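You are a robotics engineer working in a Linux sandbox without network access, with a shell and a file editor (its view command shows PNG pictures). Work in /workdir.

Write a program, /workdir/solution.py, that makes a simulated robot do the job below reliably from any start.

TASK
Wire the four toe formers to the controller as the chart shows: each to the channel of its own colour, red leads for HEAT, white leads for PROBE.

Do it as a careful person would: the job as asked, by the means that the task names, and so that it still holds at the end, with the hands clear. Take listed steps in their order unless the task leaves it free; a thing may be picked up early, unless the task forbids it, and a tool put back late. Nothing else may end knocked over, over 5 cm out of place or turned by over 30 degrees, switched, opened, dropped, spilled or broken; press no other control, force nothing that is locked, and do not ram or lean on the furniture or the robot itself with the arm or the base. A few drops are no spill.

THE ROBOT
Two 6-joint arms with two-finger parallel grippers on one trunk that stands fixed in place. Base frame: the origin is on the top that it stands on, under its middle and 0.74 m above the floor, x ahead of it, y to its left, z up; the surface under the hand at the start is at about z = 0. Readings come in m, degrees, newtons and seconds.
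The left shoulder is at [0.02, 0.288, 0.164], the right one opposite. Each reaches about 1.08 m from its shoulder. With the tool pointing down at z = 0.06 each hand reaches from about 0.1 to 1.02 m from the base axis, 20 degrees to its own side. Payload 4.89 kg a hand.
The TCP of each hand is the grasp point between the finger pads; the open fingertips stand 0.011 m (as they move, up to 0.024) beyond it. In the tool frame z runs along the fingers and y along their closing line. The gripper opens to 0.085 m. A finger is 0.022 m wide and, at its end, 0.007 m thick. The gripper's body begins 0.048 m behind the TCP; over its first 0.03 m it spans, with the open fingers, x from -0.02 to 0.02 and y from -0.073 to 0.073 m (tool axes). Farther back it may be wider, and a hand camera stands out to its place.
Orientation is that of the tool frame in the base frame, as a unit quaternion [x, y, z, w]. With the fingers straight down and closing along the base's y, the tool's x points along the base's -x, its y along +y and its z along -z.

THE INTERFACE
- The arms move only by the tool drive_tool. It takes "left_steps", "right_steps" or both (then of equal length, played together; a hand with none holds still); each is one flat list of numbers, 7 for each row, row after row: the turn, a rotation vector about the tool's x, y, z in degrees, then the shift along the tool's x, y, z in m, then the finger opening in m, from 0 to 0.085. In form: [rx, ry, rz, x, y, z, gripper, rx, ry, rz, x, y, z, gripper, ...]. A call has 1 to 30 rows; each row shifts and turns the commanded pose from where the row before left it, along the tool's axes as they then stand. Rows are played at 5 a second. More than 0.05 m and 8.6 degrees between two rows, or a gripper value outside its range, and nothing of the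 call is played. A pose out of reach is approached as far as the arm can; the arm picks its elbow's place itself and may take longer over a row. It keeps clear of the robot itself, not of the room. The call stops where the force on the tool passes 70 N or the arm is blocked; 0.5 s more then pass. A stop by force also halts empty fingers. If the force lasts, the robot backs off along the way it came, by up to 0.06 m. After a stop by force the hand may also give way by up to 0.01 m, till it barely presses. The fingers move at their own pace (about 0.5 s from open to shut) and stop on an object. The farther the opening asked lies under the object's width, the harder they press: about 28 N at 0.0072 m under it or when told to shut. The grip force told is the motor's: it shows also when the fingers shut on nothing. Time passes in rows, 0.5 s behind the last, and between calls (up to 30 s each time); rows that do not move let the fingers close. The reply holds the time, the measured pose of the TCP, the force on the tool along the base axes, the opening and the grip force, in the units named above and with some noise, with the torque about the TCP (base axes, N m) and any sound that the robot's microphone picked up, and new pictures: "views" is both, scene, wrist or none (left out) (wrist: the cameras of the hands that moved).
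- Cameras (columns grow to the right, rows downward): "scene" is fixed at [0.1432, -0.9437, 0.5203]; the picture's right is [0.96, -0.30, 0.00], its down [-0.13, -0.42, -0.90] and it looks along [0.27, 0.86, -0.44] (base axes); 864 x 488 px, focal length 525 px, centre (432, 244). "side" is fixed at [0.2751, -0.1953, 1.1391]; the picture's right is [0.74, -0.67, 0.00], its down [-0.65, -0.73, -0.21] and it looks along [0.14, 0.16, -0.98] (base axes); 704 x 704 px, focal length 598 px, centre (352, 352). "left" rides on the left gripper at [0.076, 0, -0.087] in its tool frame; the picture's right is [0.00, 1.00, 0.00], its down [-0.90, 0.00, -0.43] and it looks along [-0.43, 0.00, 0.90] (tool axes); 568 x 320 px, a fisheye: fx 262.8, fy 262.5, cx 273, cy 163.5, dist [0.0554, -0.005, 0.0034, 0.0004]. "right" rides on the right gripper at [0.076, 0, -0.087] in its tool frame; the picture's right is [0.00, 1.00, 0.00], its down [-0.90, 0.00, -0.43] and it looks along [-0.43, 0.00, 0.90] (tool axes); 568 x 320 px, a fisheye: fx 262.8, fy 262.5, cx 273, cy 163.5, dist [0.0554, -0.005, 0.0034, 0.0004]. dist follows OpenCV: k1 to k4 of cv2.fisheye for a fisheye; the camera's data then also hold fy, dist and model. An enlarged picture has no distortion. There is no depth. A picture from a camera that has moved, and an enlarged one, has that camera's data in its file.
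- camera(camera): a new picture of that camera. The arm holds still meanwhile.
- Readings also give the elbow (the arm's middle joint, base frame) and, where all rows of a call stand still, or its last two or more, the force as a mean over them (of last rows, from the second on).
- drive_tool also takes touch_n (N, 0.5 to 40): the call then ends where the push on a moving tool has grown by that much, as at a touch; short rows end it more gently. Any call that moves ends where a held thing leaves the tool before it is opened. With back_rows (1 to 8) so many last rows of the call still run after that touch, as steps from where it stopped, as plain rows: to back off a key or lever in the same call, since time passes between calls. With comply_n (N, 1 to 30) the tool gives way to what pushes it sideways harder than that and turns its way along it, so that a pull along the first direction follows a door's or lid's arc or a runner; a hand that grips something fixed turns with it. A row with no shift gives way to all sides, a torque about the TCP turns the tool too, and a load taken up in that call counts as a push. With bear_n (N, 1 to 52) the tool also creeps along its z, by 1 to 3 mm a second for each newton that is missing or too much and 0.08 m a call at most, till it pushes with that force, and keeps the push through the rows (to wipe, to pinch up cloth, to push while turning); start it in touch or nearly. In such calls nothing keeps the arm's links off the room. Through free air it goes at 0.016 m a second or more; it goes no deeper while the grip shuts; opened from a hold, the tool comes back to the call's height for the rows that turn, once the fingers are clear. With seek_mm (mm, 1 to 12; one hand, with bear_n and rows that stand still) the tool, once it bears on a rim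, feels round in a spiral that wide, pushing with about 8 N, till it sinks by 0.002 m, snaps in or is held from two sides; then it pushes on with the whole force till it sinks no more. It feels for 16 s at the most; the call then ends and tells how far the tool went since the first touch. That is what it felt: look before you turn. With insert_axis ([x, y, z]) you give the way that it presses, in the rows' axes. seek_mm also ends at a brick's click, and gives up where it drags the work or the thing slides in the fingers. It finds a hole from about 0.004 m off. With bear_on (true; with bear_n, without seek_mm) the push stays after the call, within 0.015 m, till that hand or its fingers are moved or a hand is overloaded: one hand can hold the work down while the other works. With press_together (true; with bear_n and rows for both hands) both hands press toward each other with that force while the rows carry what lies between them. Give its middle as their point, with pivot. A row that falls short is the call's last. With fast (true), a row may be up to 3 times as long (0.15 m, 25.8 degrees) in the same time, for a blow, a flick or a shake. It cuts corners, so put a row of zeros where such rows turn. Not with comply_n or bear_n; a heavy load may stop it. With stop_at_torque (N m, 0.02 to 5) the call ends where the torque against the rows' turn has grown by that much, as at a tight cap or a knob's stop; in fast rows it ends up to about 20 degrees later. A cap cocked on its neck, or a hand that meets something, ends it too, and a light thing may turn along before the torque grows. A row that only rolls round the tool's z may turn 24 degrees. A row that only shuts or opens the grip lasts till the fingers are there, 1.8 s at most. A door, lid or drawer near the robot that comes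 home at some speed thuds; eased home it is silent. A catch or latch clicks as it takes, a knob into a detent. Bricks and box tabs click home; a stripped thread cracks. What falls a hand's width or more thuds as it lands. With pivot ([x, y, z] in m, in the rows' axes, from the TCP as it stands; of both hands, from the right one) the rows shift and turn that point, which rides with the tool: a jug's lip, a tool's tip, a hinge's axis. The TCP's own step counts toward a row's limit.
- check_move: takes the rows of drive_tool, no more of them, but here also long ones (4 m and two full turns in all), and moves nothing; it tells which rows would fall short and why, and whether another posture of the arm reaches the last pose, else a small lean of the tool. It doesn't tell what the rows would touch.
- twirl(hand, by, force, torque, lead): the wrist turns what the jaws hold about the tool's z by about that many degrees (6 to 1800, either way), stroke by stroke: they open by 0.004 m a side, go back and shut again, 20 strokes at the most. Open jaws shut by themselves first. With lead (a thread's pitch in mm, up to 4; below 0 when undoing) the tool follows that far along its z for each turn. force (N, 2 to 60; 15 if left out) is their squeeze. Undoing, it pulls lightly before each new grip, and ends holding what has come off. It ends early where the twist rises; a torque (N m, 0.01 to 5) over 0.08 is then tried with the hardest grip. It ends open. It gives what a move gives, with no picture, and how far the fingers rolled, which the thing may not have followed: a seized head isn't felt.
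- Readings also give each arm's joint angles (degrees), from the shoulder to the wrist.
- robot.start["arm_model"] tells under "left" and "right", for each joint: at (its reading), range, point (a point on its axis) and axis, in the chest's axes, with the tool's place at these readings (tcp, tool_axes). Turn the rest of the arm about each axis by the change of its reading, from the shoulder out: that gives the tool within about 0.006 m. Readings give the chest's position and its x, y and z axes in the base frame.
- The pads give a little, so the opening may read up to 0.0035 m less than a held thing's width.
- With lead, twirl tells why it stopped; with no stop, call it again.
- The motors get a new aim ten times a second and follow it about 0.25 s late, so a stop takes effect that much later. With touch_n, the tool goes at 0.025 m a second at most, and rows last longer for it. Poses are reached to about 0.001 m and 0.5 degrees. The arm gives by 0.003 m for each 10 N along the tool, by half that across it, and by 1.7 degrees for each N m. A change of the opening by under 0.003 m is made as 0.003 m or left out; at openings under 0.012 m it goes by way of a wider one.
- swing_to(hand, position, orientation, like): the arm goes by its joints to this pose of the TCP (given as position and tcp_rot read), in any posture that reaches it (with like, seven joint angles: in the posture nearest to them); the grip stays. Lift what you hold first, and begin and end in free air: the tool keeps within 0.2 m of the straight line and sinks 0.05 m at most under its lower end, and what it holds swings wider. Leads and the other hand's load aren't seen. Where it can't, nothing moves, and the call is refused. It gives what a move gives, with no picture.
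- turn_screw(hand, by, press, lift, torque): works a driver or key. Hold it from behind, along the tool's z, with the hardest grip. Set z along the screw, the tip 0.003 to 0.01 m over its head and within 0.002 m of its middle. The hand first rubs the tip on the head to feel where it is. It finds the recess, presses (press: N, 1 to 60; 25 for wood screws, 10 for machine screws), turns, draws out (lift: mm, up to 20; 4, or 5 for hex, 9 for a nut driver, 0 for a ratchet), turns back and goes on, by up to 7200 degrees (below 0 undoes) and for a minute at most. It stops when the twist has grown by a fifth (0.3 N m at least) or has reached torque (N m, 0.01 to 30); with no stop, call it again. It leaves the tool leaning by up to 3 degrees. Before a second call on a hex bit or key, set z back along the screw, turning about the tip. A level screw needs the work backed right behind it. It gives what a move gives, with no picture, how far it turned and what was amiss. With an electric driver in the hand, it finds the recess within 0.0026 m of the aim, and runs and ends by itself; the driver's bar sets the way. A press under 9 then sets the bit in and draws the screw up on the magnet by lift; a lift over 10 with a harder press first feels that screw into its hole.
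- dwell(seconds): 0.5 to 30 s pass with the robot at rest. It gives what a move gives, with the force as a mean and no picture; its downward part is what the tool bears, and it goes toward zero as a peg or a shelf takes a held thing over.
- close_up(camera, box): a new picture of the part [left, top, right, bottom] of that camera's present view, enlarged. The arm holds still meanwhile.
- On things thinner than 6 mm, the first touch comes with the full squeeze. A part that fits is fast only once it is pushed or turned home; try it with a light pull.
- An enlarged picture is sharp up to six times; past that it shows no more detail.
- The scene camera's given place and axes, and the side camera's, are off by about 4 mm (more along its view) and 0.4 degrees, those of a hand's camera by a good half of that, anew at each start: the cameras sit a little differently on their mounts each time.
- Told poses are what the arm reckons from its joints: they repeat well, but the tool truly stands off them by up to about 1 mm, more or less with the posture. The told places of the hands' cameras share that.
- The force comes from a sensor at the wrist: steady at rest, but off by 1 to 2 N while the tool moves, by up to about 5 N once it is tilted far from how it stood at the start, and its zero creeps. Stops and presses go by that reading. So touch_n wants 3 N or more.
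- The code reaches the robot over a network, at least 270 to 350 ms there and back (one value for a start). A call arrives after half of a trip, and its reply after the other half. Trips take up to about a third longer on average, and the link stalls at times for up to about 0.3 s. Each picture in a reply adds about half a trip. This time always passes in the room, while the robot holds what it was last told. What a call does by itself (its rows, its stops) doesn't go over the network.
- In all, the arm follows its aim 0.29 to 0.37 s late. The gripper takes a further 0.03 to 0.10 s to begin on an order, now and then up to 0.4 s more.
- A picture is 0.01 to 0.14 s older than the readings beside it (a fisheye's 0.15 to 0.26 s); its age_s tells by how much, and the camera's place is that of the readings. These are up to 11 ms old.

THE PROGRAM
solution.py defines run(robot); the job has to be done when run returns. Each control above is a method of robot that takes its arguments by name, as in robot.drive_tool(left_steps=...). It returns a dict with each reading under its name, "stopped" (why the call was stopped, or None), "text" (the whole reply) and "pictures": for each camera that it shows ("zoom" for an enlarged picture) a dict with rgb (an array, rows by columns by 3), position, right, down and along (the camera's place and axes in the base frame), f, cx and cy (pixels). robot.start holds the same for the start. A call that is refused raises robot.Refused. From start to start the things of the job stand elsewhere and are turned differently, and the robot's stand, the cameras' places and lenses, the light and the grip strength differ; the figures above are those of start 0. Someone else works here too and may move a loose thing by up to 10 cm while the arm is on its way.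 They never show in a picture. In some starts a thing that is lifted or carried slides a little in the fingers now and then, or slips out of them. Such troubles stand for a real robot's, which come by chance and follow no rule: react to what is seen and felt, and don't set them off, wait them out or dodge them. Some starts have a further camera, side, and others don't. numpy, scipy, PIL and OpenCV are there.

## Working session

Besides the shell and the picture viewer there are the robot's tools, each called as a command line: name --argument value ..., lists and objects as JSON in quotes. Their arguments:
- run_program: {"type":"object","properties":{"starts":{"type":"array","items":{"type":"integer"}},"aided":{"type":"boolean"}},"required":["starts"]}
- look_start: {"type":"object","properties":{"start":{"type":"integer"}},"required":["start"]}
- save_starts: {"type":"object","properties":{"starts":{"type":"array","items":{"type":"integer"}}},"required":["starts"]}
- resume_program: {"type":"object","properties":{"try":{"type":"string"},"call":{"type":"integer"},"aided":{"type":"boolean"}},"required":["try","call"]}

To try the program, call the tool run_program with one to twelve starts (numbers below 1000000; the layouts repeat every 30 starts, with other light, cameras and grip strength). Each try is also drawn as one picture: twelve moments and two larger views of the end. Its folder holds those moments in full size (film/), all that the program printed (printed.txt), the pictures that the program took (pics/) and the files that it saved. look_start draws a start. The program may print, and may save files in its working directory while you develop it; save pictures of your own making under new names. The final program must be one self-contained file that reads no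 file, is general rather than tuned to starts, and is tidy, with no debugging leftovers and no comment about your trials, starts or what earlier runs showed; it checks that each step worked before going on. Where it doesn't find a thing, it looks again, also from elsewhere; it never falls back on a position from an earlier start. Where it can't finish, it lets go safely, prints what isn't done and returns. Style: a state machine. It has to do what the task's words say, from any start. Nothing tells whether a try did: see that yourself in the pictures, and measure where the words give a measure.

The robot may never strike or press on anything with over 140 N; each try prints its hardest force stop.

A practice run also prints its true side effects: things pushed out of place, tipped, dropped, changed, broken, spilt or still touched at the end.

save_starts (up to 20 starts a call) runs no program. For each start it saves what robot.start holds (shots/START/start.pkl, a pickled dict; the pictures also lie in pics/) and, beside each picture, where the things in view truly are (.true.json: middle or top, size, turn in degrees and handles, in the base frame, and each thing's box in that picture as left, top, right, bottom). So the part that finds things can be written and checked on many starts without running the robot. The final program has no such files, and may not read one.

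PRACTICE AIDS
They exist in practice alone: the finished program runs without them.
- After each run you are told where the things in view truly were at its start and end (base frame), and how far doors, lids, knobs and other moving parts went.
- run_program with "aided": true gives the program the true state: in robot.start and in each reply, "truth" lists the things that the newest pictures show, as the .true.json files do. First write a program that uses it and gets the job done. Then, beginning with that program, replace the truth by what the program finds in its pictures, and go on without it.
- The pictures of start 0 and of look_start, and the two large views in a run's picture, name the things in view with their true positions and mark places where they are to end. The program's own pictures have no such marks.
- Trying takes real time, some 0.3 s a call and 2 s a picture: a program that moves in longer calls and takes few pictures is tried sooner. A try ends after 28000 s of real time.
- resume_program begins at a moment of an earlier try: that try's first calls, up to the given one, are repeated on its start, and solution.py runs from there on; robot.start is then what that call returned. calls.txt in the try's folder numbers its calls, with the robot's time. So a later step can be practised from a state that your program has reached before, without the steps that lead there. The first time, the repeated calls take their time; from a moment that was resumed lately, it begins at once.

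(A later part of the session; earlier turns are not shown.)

View /workdir/v/a.png

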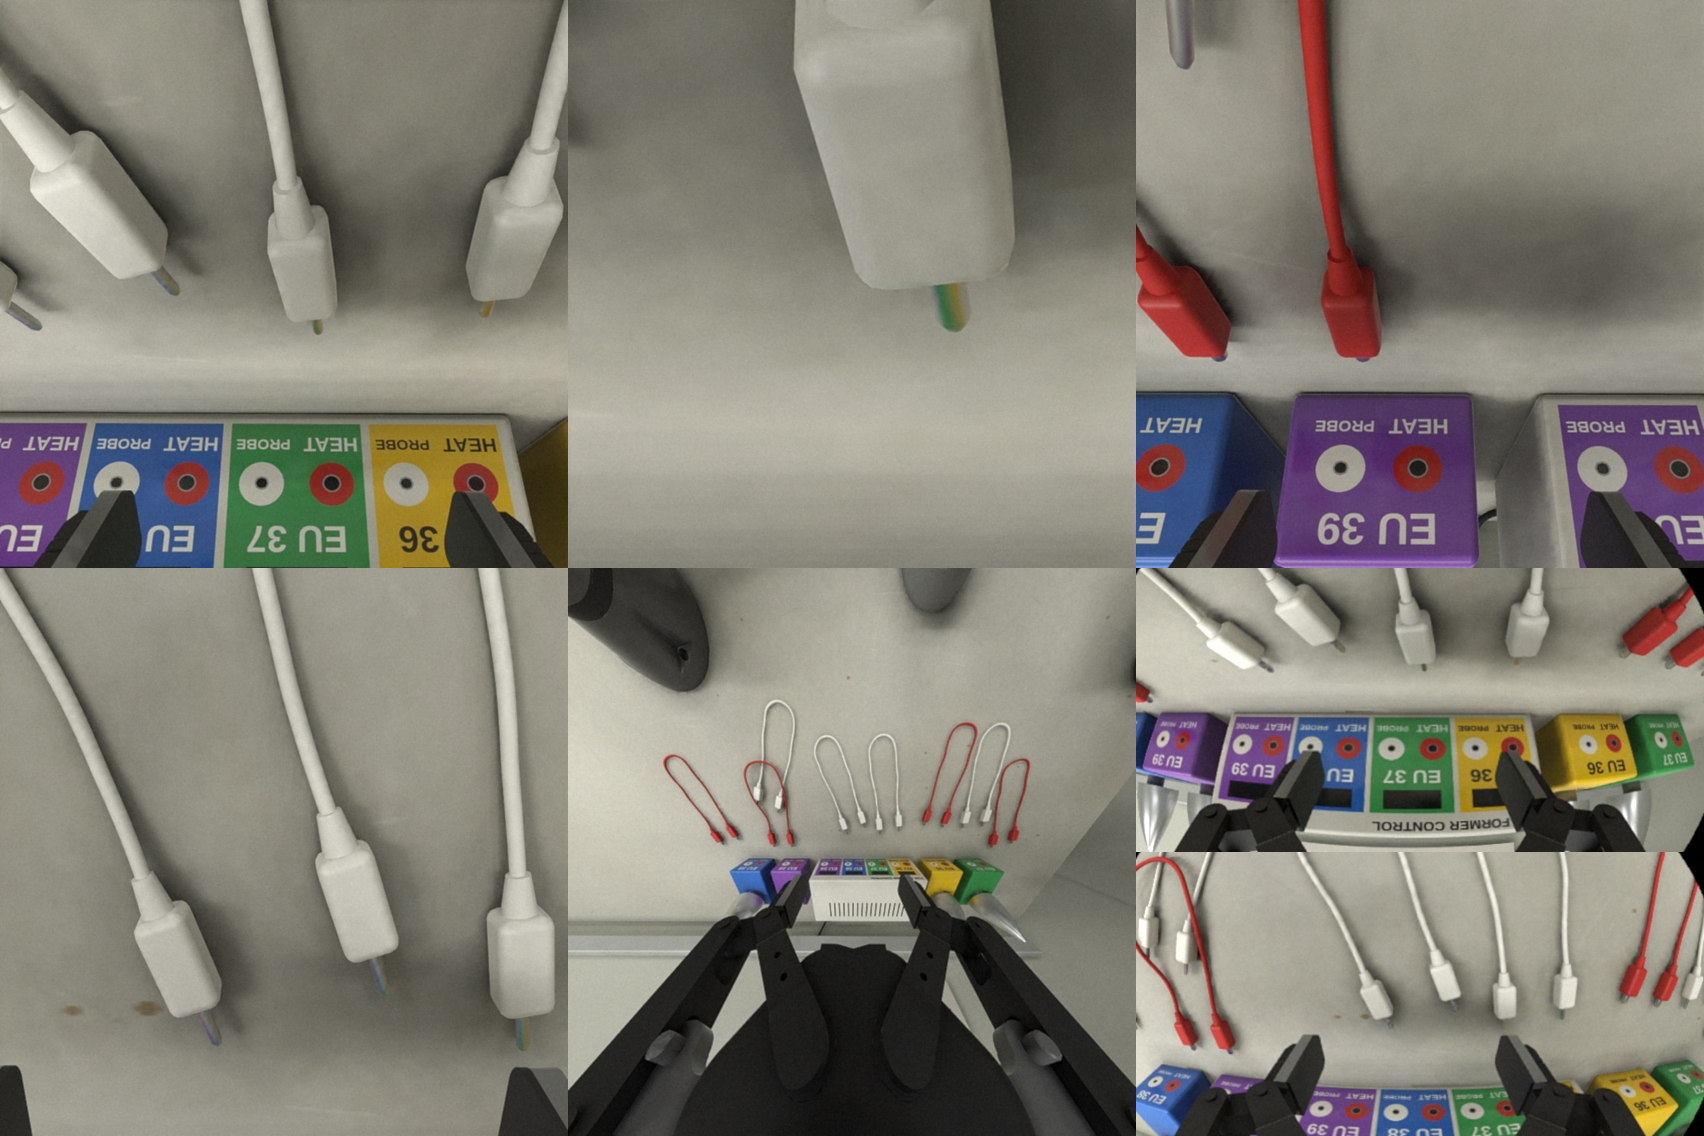

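View /workdir/runs/002_start0/film.png

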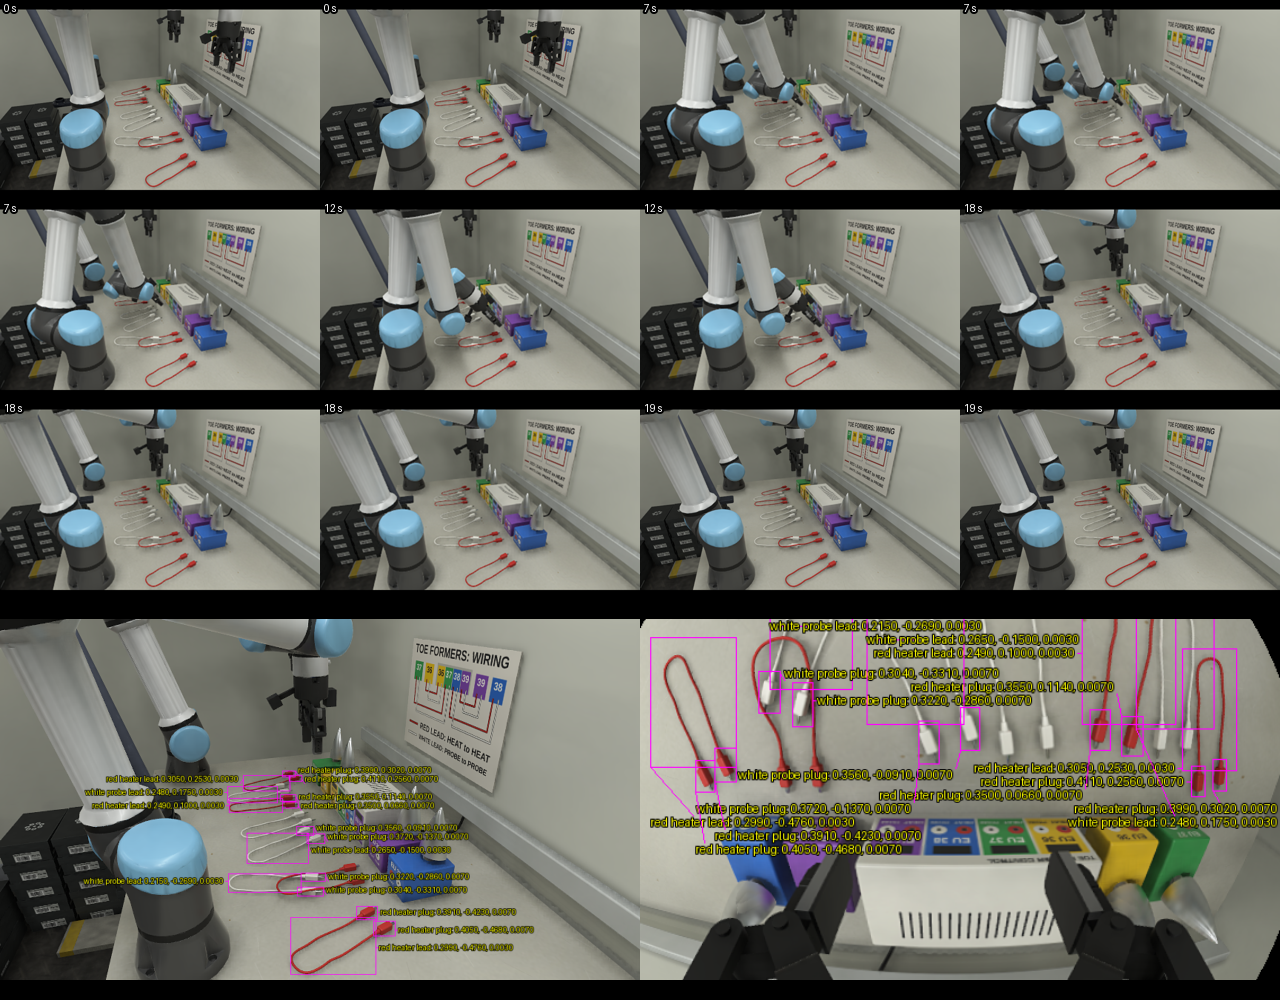

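```bash
mkdir -p /workdir/dev && cd /workdir && cat > dev/util.py <<'EOF'
import numpy as np, cv2, json, pickle
def load(path):
    d=json.load(open(path+'.json'))
    for k in ('position','right','down','along','dist'):
        if k in d: d[k]=np.array(d[k],float)
    d['rgb']=cv2.imread(path+'.png')[:,:,::-1].copy()
    return d
def axes(c):
    A=np.array([c['right'],c['down'],c['along']],float)
    U,_,V=np.linalg.svd(A); return U@V
def project(c,P):
    q=(np.asarray(P,float)-c['position'])@axes(c).T
    if c.get('model')=='fisheye':
        r=np.hypot(q[...,0],q[...,1]); th=np.arctan2(r,q[...,2]); k=c['dist']; t2=th*th
        s=th*(1+t2*(k[0]+t2*(k[1]+t2*(k[2]+t2*k[3]))))/np.maximum(r,1e-9)
    else: s=1/q[...,2]
    return np.stack([c['cx']+c['f']*q[...,0]*s,c['cy']+c.get('fy',c['f'])*q[...,1]*s],-1)
def ray(c,uv):
    uv=np.asarray(uv,float)
    x=(uv[...,0]-c['cx'])/c['f']; y=(uv[...,1]-c['cy'])/c.get('fy',c['f'])
    if c.get('model')=='fisheye':
        rd=np.hypot(x,y); th=rd.copy(); k=c['dist']
        for _ in range(12):
            t2=th*th; th=rd/(1+t2*(k[0]+t2*(k[1]+t2*(k[2]+t2*k[3]))))
        s=np.sin(th)/np.maximum(rd,1e-9); d=np.stack([x*s,y*s,np.cos(th)],-1)
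    else:
        d=np.stack([x,y,np.ones_like(x)],-1); d/=np.linalg.norm(d,axis=-1,keepdims=True)
    return d@axes(c)
def onz(c,uv,z):
    d=ray(c,uv); t=(z-c['position'][2])/d[...,2]; return c['position']+d*t[...,None]
def onx(c,uv,x):
    d=ray(c,uv); t=(x-c['position'][0])/d[...,0]; return c['position']+d*t[...,None]
def tri(obs):
    A=np.zeros((3,3));b=np.zeros(3)
    for c,uv in obs:
        d=ray(c,uv); M=np.eye(3)-np.outer(d,d); A+=M; b+=M@c['position']
    return np.linalg.solve(A,b)
def warp(c,P):
    uv=project(c,P).astype(np.float32)
    return cv2.remap(c['rgb'],uv[...,0],uv[...,1],cv2.INTER_CUBIC)
def save(p,rgb): cv2.imwrite(p,np.ascontiguousarray(rgb[...,::-1]) if rgb.ndim==3 else rgb)
EOF
python3 -c "
import sys; sys.path.insert(0,'dev')
from util import *
P='runs/002_start0/pics/'
a=load(P+'006_zoom'); b=load(P+'016_right'); e=load(P+'010_zoom'); w=load(P+'020_right'); f=load(P+'005_right')
print(tri([(a,(116,482)),(b,((1396-1136),(1111-852)*320/284))]))
print(tri([(a,(187,483)),(b,((1431-1136),(1112-852)*320/284))]))
print(tri([(a,(41,482)),(b,((1356-1136),(1110-852)*320/284))]))
print(tri([(a,(41,482)),(e,(1679-1136,468))]))
print(onz(a,np.array([(0,412),(250,413),(505,415)]),0))
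print(onz(e,np.array([(1300-1136,393),(1470-1136,393),(1550-1136,393),(1700-1136,393)]),0))
x=0.483
Y,Z=np.meshgrid(np.arange(0.25,-0.4,-0.0004),np.arange(0.12,-0.02,-0.0004))
G=np.stack([np.full_like(Y,x),Y,Z],-1)
save('v/a.png',np.vstack([warp(c,G) for c in (f,b,w)]))
"
```

```text
[ 0.46828933 -0.12588523  0.03454513]
[ 0.47239133 -0.09740747  0.033365  ]
[ 0.46883514 -0.15796244  0.03434382]
[ 0.47023954 -0.15832576  0.0344226 ]
[[ 0.47285398 -0.18666992  0.        ]
 [ 0.47406698 -0.07067734  0.        ]
 [ 0.47643125  0.04966184  0.        ]]
[[ 0.47374555 -0.31031947  0.        ]
 [ 0.47383179 -0.23771626  0.        ]
 [ 0.47387245 -0.20348905  0.        ]
 [ 0.47394881 -0.13920751  0.        ]]
```

View /workdir/v/a.png

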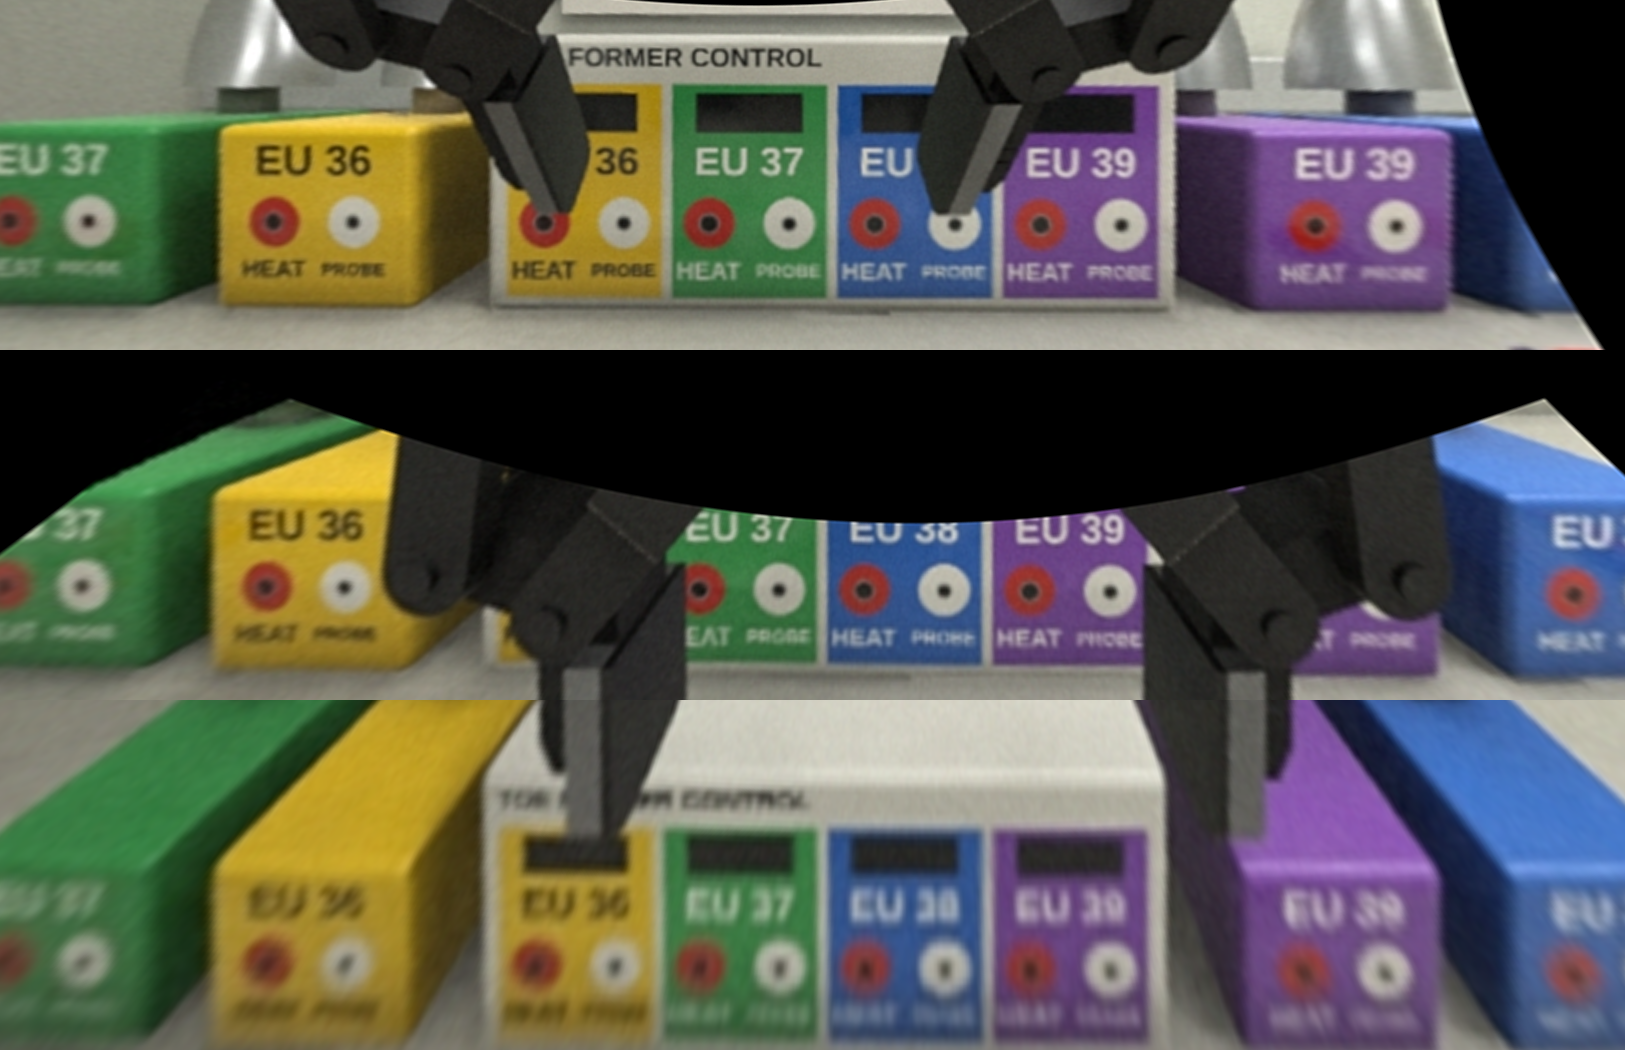

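```bash
cd /workdir && python3 -c "
import sys; sys.path.insert(0,'dev')
from util import *
P='runs/002_start0/pics/'
a=load(P+'017_zoom'); b=load(P+'006_zoom'); e=load(P+'010_zoom')
out=[]
for cam in (a,b):
  row=[]
  for z in (0.007,0.014):
    c=np.array([0.356,-0.091,z]); h=np.radians(20); u=np.array([np.cos(h),np.sin(h),0]); v=np.array([-np.sin(h),np.cos(h),0])
    S,T=np.meshgrid(np.arange(-0.04,0.04,0.0001),np.arange(0.02,-0.02,-0.0001))
    im=warp(cam,c+S[...,None]*u+T[...,None]*v)
    for k in range(0,800,50): im[190:210 if k%100 else 230,k]=(255,0,0)
    for k in range(0,400,50): im[k,390:410]=(255,0,0)
    row.append(im)
  out.append(np.hstack(row))
save('v/a.png',np.vstack(out))
"
```

```text
(no output)
```

View /workdir/v/a.png

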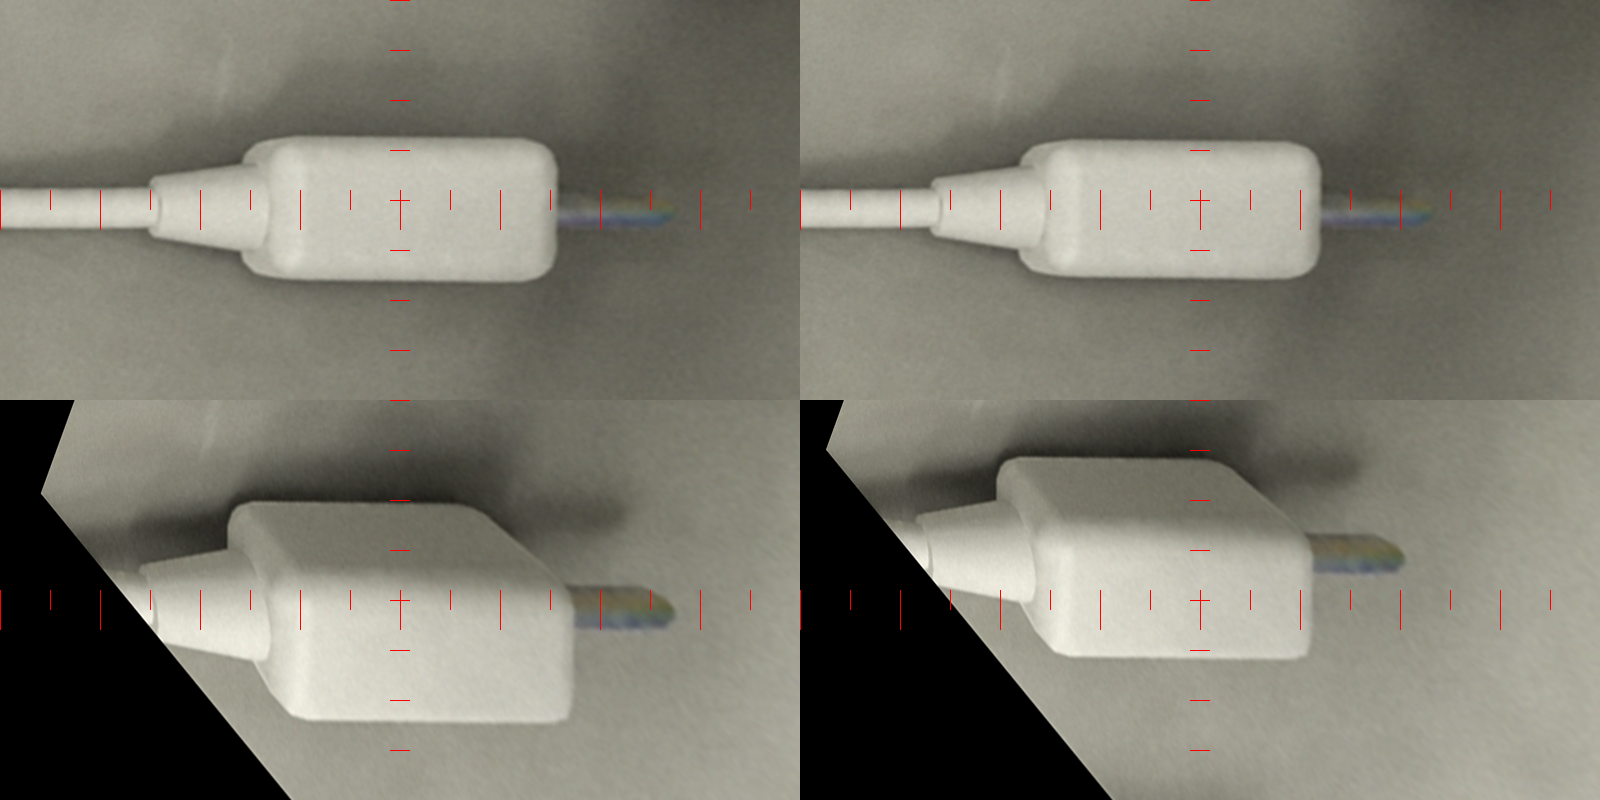

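```bash
cd /workdir && cat > dev/exlib.py <<'EOF'
import numpy as np, pickle, time
from scipy.spatial.transform import Rotation as Rot
np.set_printoptions(precision=4, suppress=True, linewidth=200)
def down(yaw=0., pitch=0.):
    return Rot.from_euler('z', yaw, degrees=True) * Rot.from_euler('y', -pitch, degrees=True) * Rot.from_quat([0,1,0,0])
def look(fwd, up):
    z=np.array(fwd,float); z/=np.linalg.norm(z); x=np.array(up,float); x-=z*(x@z); x/=np.linalg.norm(x)
    return Rot.from_matrix(np.stack([x,np.cross(z,x),z],1))
def rows_to(p0, R0, p1, R1, g, step=0.04, ang=8):
    rv = (R0.inv()*R1).as_rotvec()
    n = int(max(1, np.ceil(np.linalg.norm(p1-p0)/step), np.ceil(np.degrees(np.linalg.norm(rv))/ang)))
    out = []
    R = R0
    for i in range(n):
        out += list(np.degrees(rv/n)) + list(R.inv().apply((p1-p0)/n)) + [g]
        R = R*Rot.from_rotvec(rv/n)
    return [float(v) for v in out]
class B:
    def __init__(s, robot):
        s.robot=robot; s.r=robot.start; s.g={h:(0.085 if s.r[h+'_grip_force']<3 else 0.0) for h in ('left','right')}
    def pose(s,h): return np.array(s.r[h+'_position'], float), Rot.from_quat(s.r[h+'_tcp_rot'])
    def show(s,h,tag=''):
        r=s.r; p,R=s.pose(h)
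        extra=[l for l in r['text'].split('\n') if not l.startswith(('left_','right_','time','chest','left joints','right joints'))]
        print(tag,h,'t',r['time'],p,(R*Rot.from_quat([0,1,0,0]).inv()).as_euler('ZYX',degrees=True).round(2),'F',r[h+'_contact_force'],'T',r[h+'_wrist_torque'],'g',r[h+'_grip_width'],r[h+'_grip_force'],r['stopped'],extra)
    def go(s,h,p,R=None,g=None,step=0.04,hold=0,views='none',**k):
        p0,R0=s.pose(h)
        if R is None: R=R0
        if g is not None: s.g[h]=g
        rows=rows_to(p0,R0,np.array(p,float),R,s.g[h],step)+[0,0,0,0,0,0,s.g[h]]*hold
        s.r=s.robot.drive_tool(**{h+'_steps':rows},views=views,**k); s.show(h,'go %s'%np.array(p))
    def rel(s,h,d,n=1,g=None,hold=0,**k):
        p0,R0=s.pose(h)
        if g is not None: s.g[h]=g
        rows=([0,0,0]+[float(v) for v in R0.inv().apply(np.array(d,float)/n)]+[s.g[h]])*n+[0,0,0,0,0,0,s.g[h]]*hold
        s.r=s.robot.drive_tool(**{h+'_steps':rows},views='none',**k); s.show(h,'rel %s'%np.array(d))
    def dwell(s,h,t=0.5):
        s.r=s.robot.dwell(seconds=t); s.show(h,'dwell')
    def zoom_fixed(s,name,P,half,cam):
        q=np.array(P)-cam['position']; z=q@cam['along']; u=cam['cx']+cam['f']*(q@cam['right'])/z; v=cam['cy']+cam['f']*(q@cam['down'])/z
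        w=cam['f']*half/z
        return s.robot.close_up(camera=name,box=[int(u-w),int(v-w*.56),int(u+w),int(v+w*.56)])
EOF
cat > dev/ex1.py <<'EOF'
def run(robot):
    b=B(robot); h='right'; sc=robot.start['pictures']['scene']
    b.go('left',[0.45,0.35,0.35],down())
    yaw=20; pit=15; u=np.array([np.cos(np.radians(yaw)),np.sin(np.radians(yaw)),0])
    body=np.array([0.356,-0.091,0.007])-0.002*u
    R=down(yaw,pit); zt=R.apply([0,0,1])
    tip=body-0.002*u; tip[2]=0.0045
    tcp=tip-0.0237*zt
    b.go(h,tcp+[0,0,0.08],R,g=0.035)
    b.dwell(h); b.rel(h,[0,0,0]); b.dwell(h)
    robot.close_up(camera=h,box=[173,100,373,300])
    b.go(h,tcp+[0,0,0.01],R)
    b.dwell(h)
    b.go(h,tcp,R,hold=2)
    robot.close_up(camera=h,box=[203,150,343,290])
    b.rel(h,[0,0,0],g=0.0,hold=1)
    robot.close_up(camera=h,box=[203,150,343,290])
    b.zoom_fixed('scene',tcp,0.08,sc)
    p,Rm=b.pose(h)
    pin=Rm.inv().apply(body+0.028*u-p); print('pin in tool',pin)
    b.rel(h,[0,0,0.04],2)
    robot.close_up(camera=h,box=[203,150,343,290])
    R=down(0,pit)
    S=np.array([0.474,-0.128,0.034])
    b.go(h,S-[0.012,0,0]-R.apply(pin),R,hold=2)
    robot.close_up(camera=h,box=[203,160,343,300])
    robot.camera(camera=h)
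    b.zoom_fixed('scene',S,0.08,sc)
    b.go('left',[0.43,0.03,0.12],look([0.1,-1,-0.6],[0,0,1]))
    robot.close_up(camera='left',box=[173,60,373,260])
    robot.camera(camera='left')
    b.rel(h,[0.03,0,0],15,touch_n=4)
    b.dwell(h)
    robot.close_up(camera='left',box=[173,60,373,260])
    robot.close_up(camera=h,box=[203,160,343,300])
    print(b.r.get('truth'))
EOF
cat dev/exlib.py dev/ex1.py > solution.py
```

```text
(no output)
```

run_program --starts '[0]'

```text
start 0: the program ran to its end; ended at 30 s after 26 calls; force stops 0; side effects: tf probe36 lead a is still touched; picture: runs/003_start0/film.png
truly, at the start (base frame, m): red heater lead middle [0.305, 0.253, 0.003]; red heater plug middle [0.399, 0.302, 0.007], turned -75.0 degrees; red heater plug middle [0.411, 0.256, 0.007], turned -75.0 degrees; white probe lead middle [0.215, -0.269, 0.003]; white probe plug middle [0.322, -0.286, 0.007], turned -112.0 degrees; white probe plug middle [0.304, -0.331, 0.007], turned -112.0 degrees; red heater lead middle [0.249, 0.1, 0.003]; red heater plug middle [0.355, 0.114, 0.007], turned -95.0 degrees; red heater plug middle [0.35, 0.066, 0.007], turned -96.0 degrees; white probe lead middle [0.265, -0.15, 0.003]; white probe plug middle [0.356, -0.091, 0.007], turned -70.0 degrees; white probe plug middle [0.372, -0.137, 0.007], turned -70.0 degrees; red heater lead middle [0.299, -0.476, 0.003]; red heater plug middle [0.391, -0.423, 0.007], turned -73.0 degrees; red heater plug middle [0.405, -0.468, 0.007], turned -73.0 degrees; white probe lead middle [0.248, 0.175, 0.003]
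truly, at the end (base frame, m): red heater lead middle [0.305, 0.253, 0.003]; red heater plug middle [0.399, 0.302, 0.007], turned -75.0 degrees; red heater plug middle [0.411, 0.256, 0.007], turned -75.0 degrees; white probe lead middle [0.215, -0.269, 0.003]; white probe plug middle [0.322, -0.286, 0.007], turned -112.0 degrees; white probe plug middle [0.304, -0.331, 0.007], turned -112.0 degrees; red heater lead middle [0.249, 0.1, 0.003]; red heater plug middle [0.355, 0.114, 0.007], turned -95.0 degrees; red heater plug middle [0.35, 0.066, 0.007], turned -96.0 degrees; white probe lead middle [0.331, -0.13, 0.01]; white probe plug middle [0.445, -0.127, 0.035], turned -90.0 degrees; white probe plug middle [0.422, -0.152, 0.007], turned -85.0 degrees; red heater lead middle [0.299, -0.476, 0.003]; red heater plug middle [0.391, -0.423, 0.007], turned -73.0 degrees; red heater plug middle [0.405, -0.468, 0.007], turned -73.0 degrees; white probe lead middle [0.248, 0.175, 0.003]
go [0.45 0.35 0.35] left t 2.0 [0.4503 0.3495 0.3499] [ 0.11 -0.11 -0.23] F [-0.1, -0.2, 0.6] T [0.04, -0.03, 0.02] g 0.0851 0.1 None []
go [ 0.3465 -0.0945  0.1074] right t 4.9 [ 0.3465 -0.0939  0.1073] [ 19.75 -15.03  -0.05] F [-0.3, -0.8, 0.1] T [0.16, -0.07, 0.04] g 0.0352 0.0 None []
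dwell right t 6.2 [ 0.3468 -0.0939  0.1071] [ 19.98 -14.95   0.05] F [-0.3, -0.9, -0.4] T [0.18, -0.09, 0.04] g 0.0352 0.0 None []
rel [0 0 0] right t 7.3 [ 0.3468 -0.0939  0.1071] [ 19.98 -14.95   0.05] F [-0.3, -0.9, -0.2] T [0.16, -0.07, 0.04] g 0.0352 0.1 None []
dwell right t 8.6 [ 0.3468 -0.0939  0.1071] [ 19.98 -14.95   0.05] F [-0.2, -1.1, -0.3] T [0.19, -0.07, 0.04] g 0.0352 0.0 None []
go [ 0.3465 -0.0945  0.0374] right t 10.4 [ 0.3468 -0.0947  0.0374] [ 19.97 -15.08   0.15] F [-0.6, 0.0, -0.1] T [0.04, -0.11, -0.01] g 0.0352 0.0 None []
dwell right t 11.6 [ 0.3468 -0.0946  0.0374] [ 19.98 -14.95   0.05] F [-0.7, -0.1, 0.2] T [0.03, -0.12, -0.01] g 0.0352 0.0 None []
go [ 0.3465 -0.0945  0.0274] right t 13.2 [ 0.3465 -0.0944  0.0273] [ 19.83 -14.96   0.18] F [0.0, -0.7, 0.0] T [0.13, -0.02, 0.03] g 0.0352 0.2 None []
rel [0 0 0] right t 15.1 [ 0.3465 -0.0944  0.0273] [ 19.83 -14.96   0.18] F [-0.5, -0.7, 0.1] T [0.12, -0.1, 0.03] g 0.014 28.4 None []
pin in tool [-0.0296 -0.      0.0289]
rel [0.   0.   0.04] right t 17.3 [ 0.3465 -0.0947  0.0674] [ 19.83 -14.96   0.18] F [-0.8, -1.0, -0.6] T [0.17, -0.16, 0.0] g 0.014 27.5 None []
go [ 0.4259 -0.128   0.0543] right t 19.6 [ 0.4257 -0.1273  0.0544] [  0.02 -15.4   -0.12] F [-1.0, -0.1, 0.0] T [0.04, -0.15, 0.01] g 0.014 28.3 None []
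go [0.43 0.03 0.12] left t 24.7 [0.4278 0.0301 0.1202] [95.76 59.03  0.47] F [-0.3, 1.0, 2.3] T [0.06, -0.07, 0.08] g 0.0851 0.1 None []
rel [0.03 0.   0.  ] right t 27.7 [ 0.4355 -0.1265  0.0544] [  0.12 -15.17  -0.02] F [-0.9, -0.3, 0.2] T [0.12, -0.1, 0.04] g 0.014 27.9 stopped in row 7 (right hand): the force on the tool changed by as much as was asked; the commanded pose now lies on the row's line, as far along as the tool got ["stopped in row 7 (right hand): the force on the tool changed by as much as was asked; the commanded pose now lies on the row's line, as far along as the tool got"]
dwell right t 29.0 [ 0.4348 -0.1274  0.0551] [  0.22 -15.06   0.09] F [-2.0, 1.1, -1.5] T [0.16, 0.0, 0.09] g 0.014 27.9 None []
None
```

```bash
cd /workdir; d=$(ls -d runs/* | tail -1); cat $d/printed.txt; ls $d/pics
```

```text
go [0.45 0.35 0.35] left t 2.0 [0.4503 0.3495 0.3499] [ 0.11 -0.11 -0.23] F [-0.1, -0.2, 0.6] T [0.04, -0.03, 0.02] g 0.0851 0.1 None []
go [ 0.3465 -0.0945  0.1074] right t 4.9 [ 0.3465 -0.0939  0.1073] [ 19.75 -15.03  -0.05] F [-0.3, -0.8, 0.1] T [0.16, -0.07, 0.04] g 0.0352 0.0 None []
dwell right t 6.2 [ 0.3468 -0.0939  0.1071] [ 19.98 -14.95   0.05] F [-0.3, -0.9, -0.4] T [0.18, -0.09, 0.04] g 0.0352 0.0 None []
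rel [0 0 0] right t 7.3 [ 0.3468 -0.0939  0.1071] [ 19.98 -14.95   0.05] F [-0.3, -0.9, -0.2] T [0.16, -0.07, 0.04] g 0.0352 0.1 None []
dwell right t 8.6 [ 0.3468 -0.0939  0.1071] [ 19.98 -14.95   0.05] F [-0.2, -1.1, -0.3] T [0.19, -0.07, 0.04] g 0.0352 0.0 None []
go [ 0.3465 -0.0945  0.0374] right t 10.4 [ 0.3468 -0.0947  0.0374] [ 19.97 -15.08   0.15] F [-0.6, 0.0, -0.1] T [0.04, -0.11, -0.01] g 0.0352 0.0 None []
dwell right t 11.6 [ 0.3468 -0.0946  0.0374] [ 19.98 -14.95   0.05] F [-0.7, -0.1, 0.2] T [0.03, -0.12, -0.01] g 0.0352 0.0 None []
go [ 0.3465 -0.0945  0.0274] right t 13.2 [ 0.3465 -0.0944  0.0273] [ 19.83 -14.96   0.18] F [0.0, -0.7, 0.0] T [0.13, -0.02, 0.03] g 0.0352 0.2 None []
rel [0 0 0] right t 15.1 [ 0.3465 -0.0944  0.0273] [ 19.83 -14.96   0.18] F [-0.5, -0.7, 0.1] T [0.12, -0.1, 0.03] g 0.014 28.4 None []
pin in tool [-0.0296 -0.      0.0289]
rel [0.   0.   0.04] right t 17.3 [ 0.3465 -0.0947  0.0674] [ 19.83 -14.96   0.18] F [-0.8, -1.0, -0.6] T [0.17, -0.16, 0.0] g 0.014 27.5 None []
go [ 0.4259 -0.128   0.0543] right t 19.6 [ 0.4257 -0.1273  0.0544] [  0.02 -15.4   -0.12] F [-1.0, -0.1, 0.0] T [0.04, -0.15, 0.01] g 0.014 28.3 None []
go [0.43 0.03 0.12] left t 24.7 [0.4278 0.0301 0.1202] [95.76 59.03  0.47] F [-0.3, 1.0, 2.3] T [0.06, -0.07, 0.08] g 0.0851 0.1 None []
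rel [0.03 0.   0.  ] right t 27.7 [ 0.4355 -0.1265  0.0544] [  0.12 -15.17  -0.02] F [-0.9, -0.3, 0.2] T [0.12, -0.1, 0.04] g 0.014 27.9 stopped in row 7 (right hand): the force on the tool changed by as much as was asked; the commanded pose now lies on the row's line, as far along as the tool got ["stopped in row 7 (right hand): the force on the tool changed by as much as was asked; the commanded pose now lies on the row's line, as far along as the tool got"]
dwell right t 29.0 [ 0.4348 -0.1274  0.0551] [  0.22 -15.06   0.09] F [-2.0, 1.1, -1.5] T [0.16, 0.0, 0.09] g 0.014 27.9 None []
None
000_left.json
000_left.png
000_right.json
000_right.png
000_scene.json
000_scene.png
000_side.json
000_side.png
007_zoom.json
007_zoom.png
012_zoom.json
012_zoom.png
014_zoom.json
014_zoom.png
015_zoom.json
015_zoom.png
018_zoom.json
018_zoom.png
020_zoom.json
020_zoom.png
021_right.json
021_right.png
022_zoom.json
022_zoom.png
025_zoom.json
025_zoom.png
026_left.json
026_left.png
029_zoom.json
029_zoom.png
030_zoom.json
030_zoom.png
```

```bash
cd /workdir && cat > dev/mont.py <<'EOF'
import sys, cv2, numpy as np, glob, os
def mont(files,out,cols=4,size=480):
    ims=[]
    for f in files:
        im=cv2.imread(f); s=size/max(im.shape[:2]); im=cv2.resize(im,None,fx=s,fy=s,interpolation=cv2.INTER_AREA if s<1 else cv2.INTER_CUBIC)
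        c=np.zeros((size,size,3),np.uint8); c[:im.shape[0],:im.shape[1]]=im[:size,:size]
        cv2.putText(c,os.path.basename(f)[:-4],(4,size-8),0,0.55,(0,255,255),1); ims.append(c)
    while len(ims)%cols: ims.append(np.zeros_like(ims[0]))
    cv2.imwrite(out,np.vstack([np.hstack(ims[i:i+cols]) for i in range(0,len(ims),cols)]))
if __name__=='__main__':
    a=sys.argv[1:]; cols=4; size=480
    while a[0].startswith('-'):
        if a[0]=='-c': cols=int(a[1])
        if a[0]=='-s': size=int(a[1])
        a=a[2:]
    mont(a,'/workdir/v/a.png',cols,size)
EOF
python3 dev/mont.py $(ls runs/003_start0/pics/*.png | grep -v 000_)
```

```text
(no output)
```

View /workdir/v/a.png

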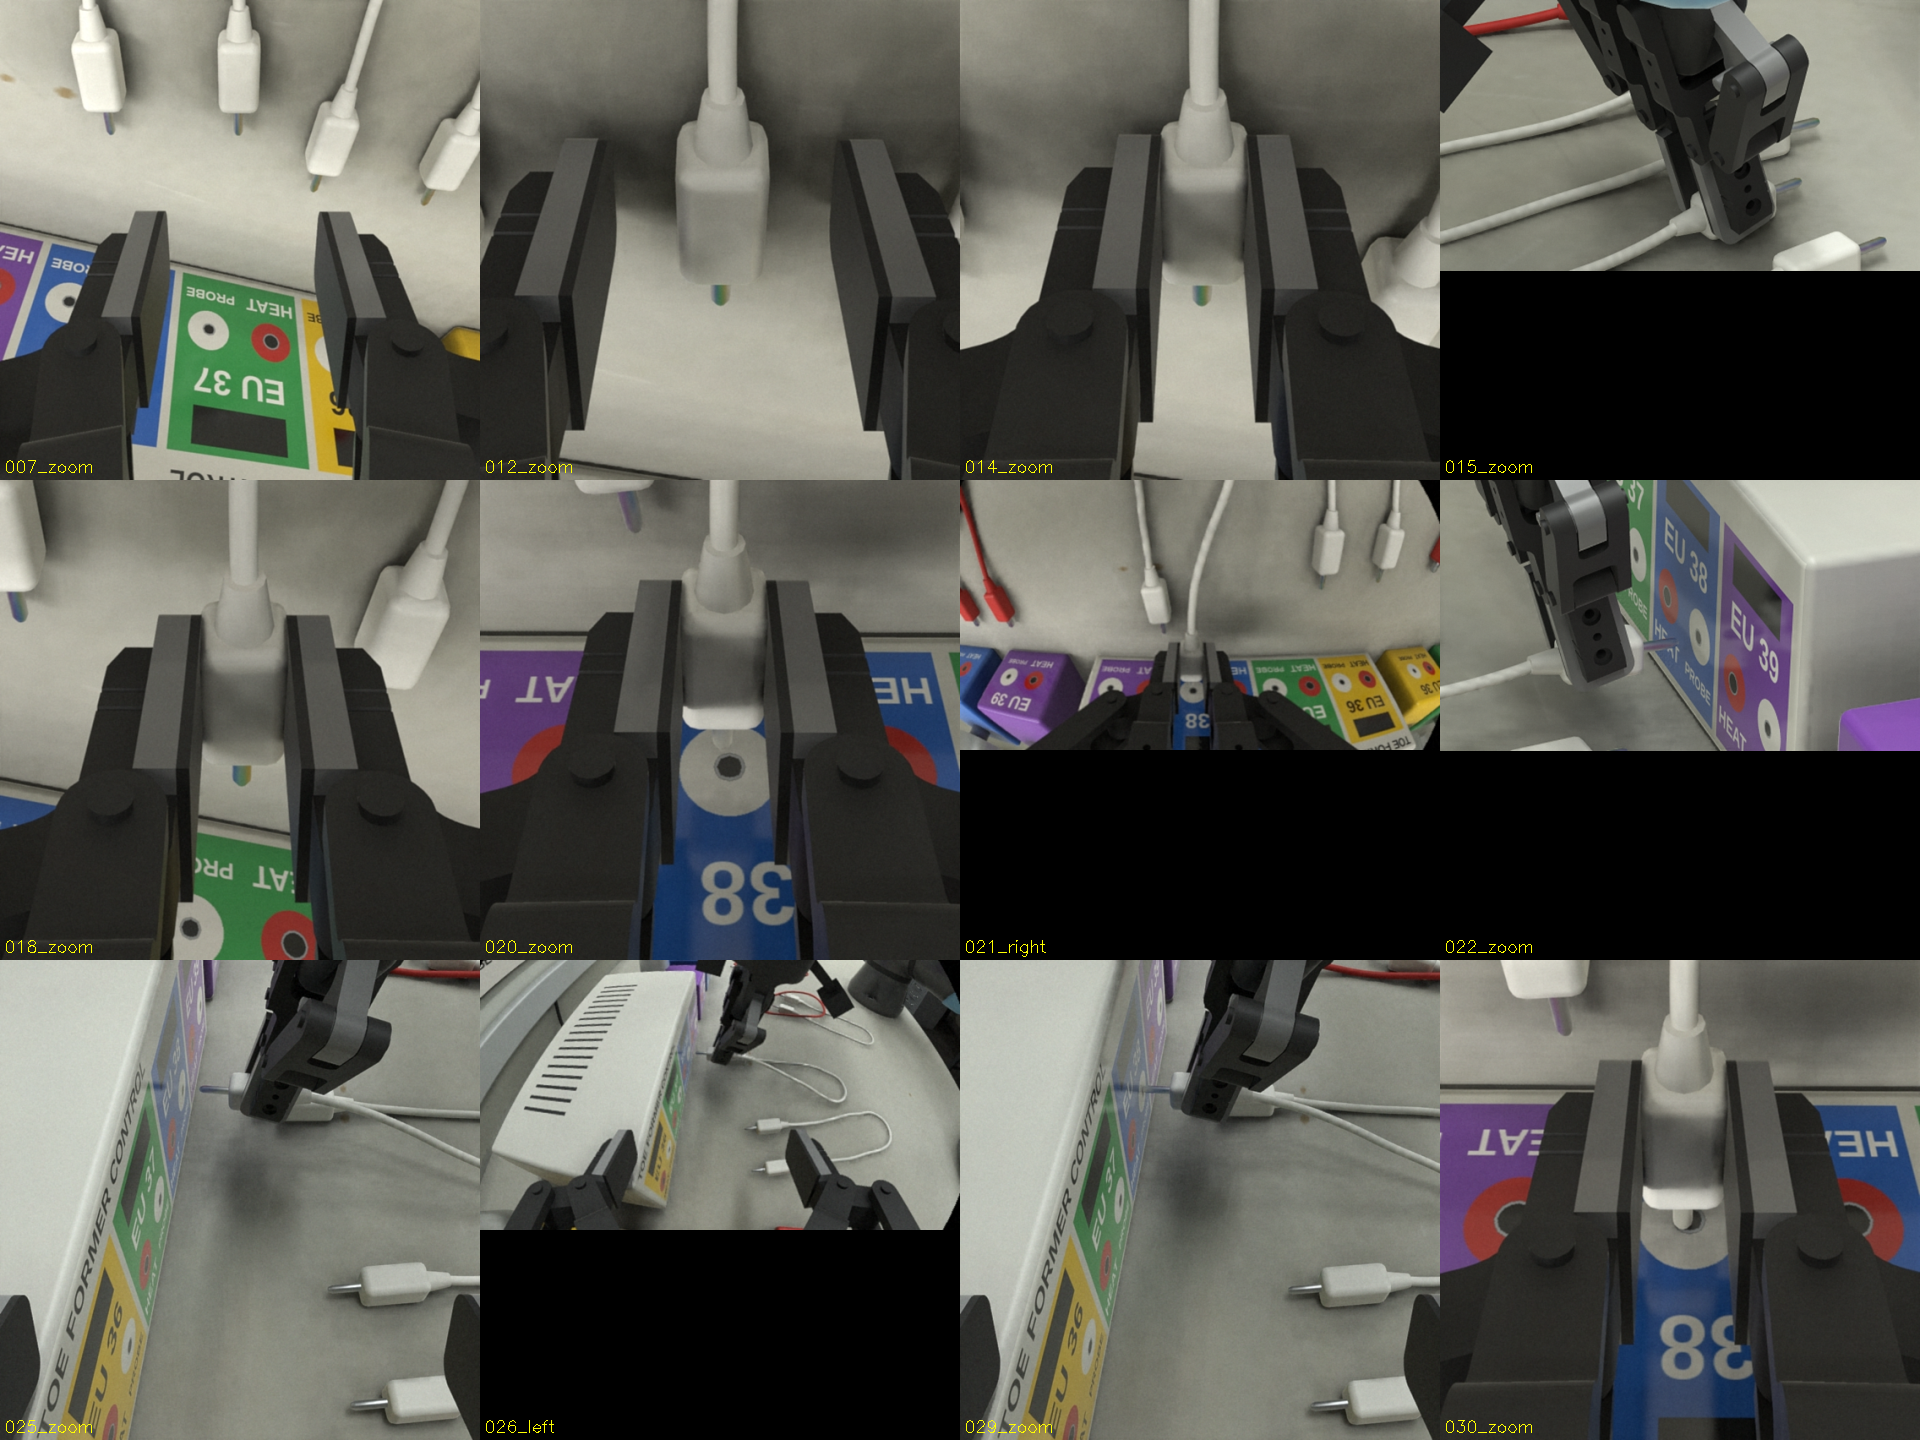

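```bash
cd /workdir && cat runs/003_start0/calls.txt | tr '\n' ';'; cat > dev/ex2.py <<'EOF'
def run(robot):
    b=B(robot); h='right'
    R=down(0,15)
    c=np.array([0.4312,-0.1258,0.0540])
    b.go(h,c,R,hold=2)
    robot.close_up(camera=h,box=[223,190,323,290])
    for d in [(0,0),(-3,0),(-2,0),(-1,0),(1,0),(2,0),(3,0),(0,-3),(0,-2),(0,-1),(0,1),(0,2),(0,3)]:
        print('offset',d)
        p=c+np.array([0,d[0],d[1]])*1e-3
        b.go(h,p,R,hold=2)
        b.rel(h,[0.006,0,0],3,hold=3)
        b.rel(h,[-0.006,0,0],2,hold=1)
    b.go(h,c,R,hold=2)
    robot.close_up(camera=h,box=[223,190,323,290])
    for i in range(14):
        b.rel(h,[0.0015,0,0],1,hold=2)
        if b.r[h+'_contact_force'][0]<-30: break
    robot.close_up(camera=h,box=[223,190,323,290])
    robot.close_up(camera='left',box=[223,50,323,150])
    for i in range(3):
        b.rel(h,[-0.0015,0,0],1,hold=2)
    b.rel(h,[0,0,0],g=0.022,hold=1)
    b.rel(h,[0,0,0.05],2)
    robot.close_up(camera='left',box=[223,50,323,150])
    robot.camera(camera=h)
EOF
cat dev/exlib.py dev/ex2.py > solution.py
```

```text
1 2.0 s drive_tool;2 4.9 s drive_tool;3 6.2 s dwell;4 7.3 s drive_tool;5 8.6 s dwell;6 8.9 s close_up;7 10.4 s drive_tool;8 11.6 s dwell;9 13.2 s drive_tool;10 13.4 s close_up;11 15.1 s drive_tool;12 15.4 s close_up;13 15.8 s close_up;14 17.3 s drive_tool;15 17.6 s close_up;16 19.6 s drive_tool;17 19.9 s close_up;18 20.3 s camera;19 20.8 s close_up;20 24.7 s drive_tool;21 25.0 s close_up;22 25.4 s camera;23 27.7 s drive_tool;24 29.0 s dwell;25 29.3 s close_up;26 29.7 s close_up;
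```

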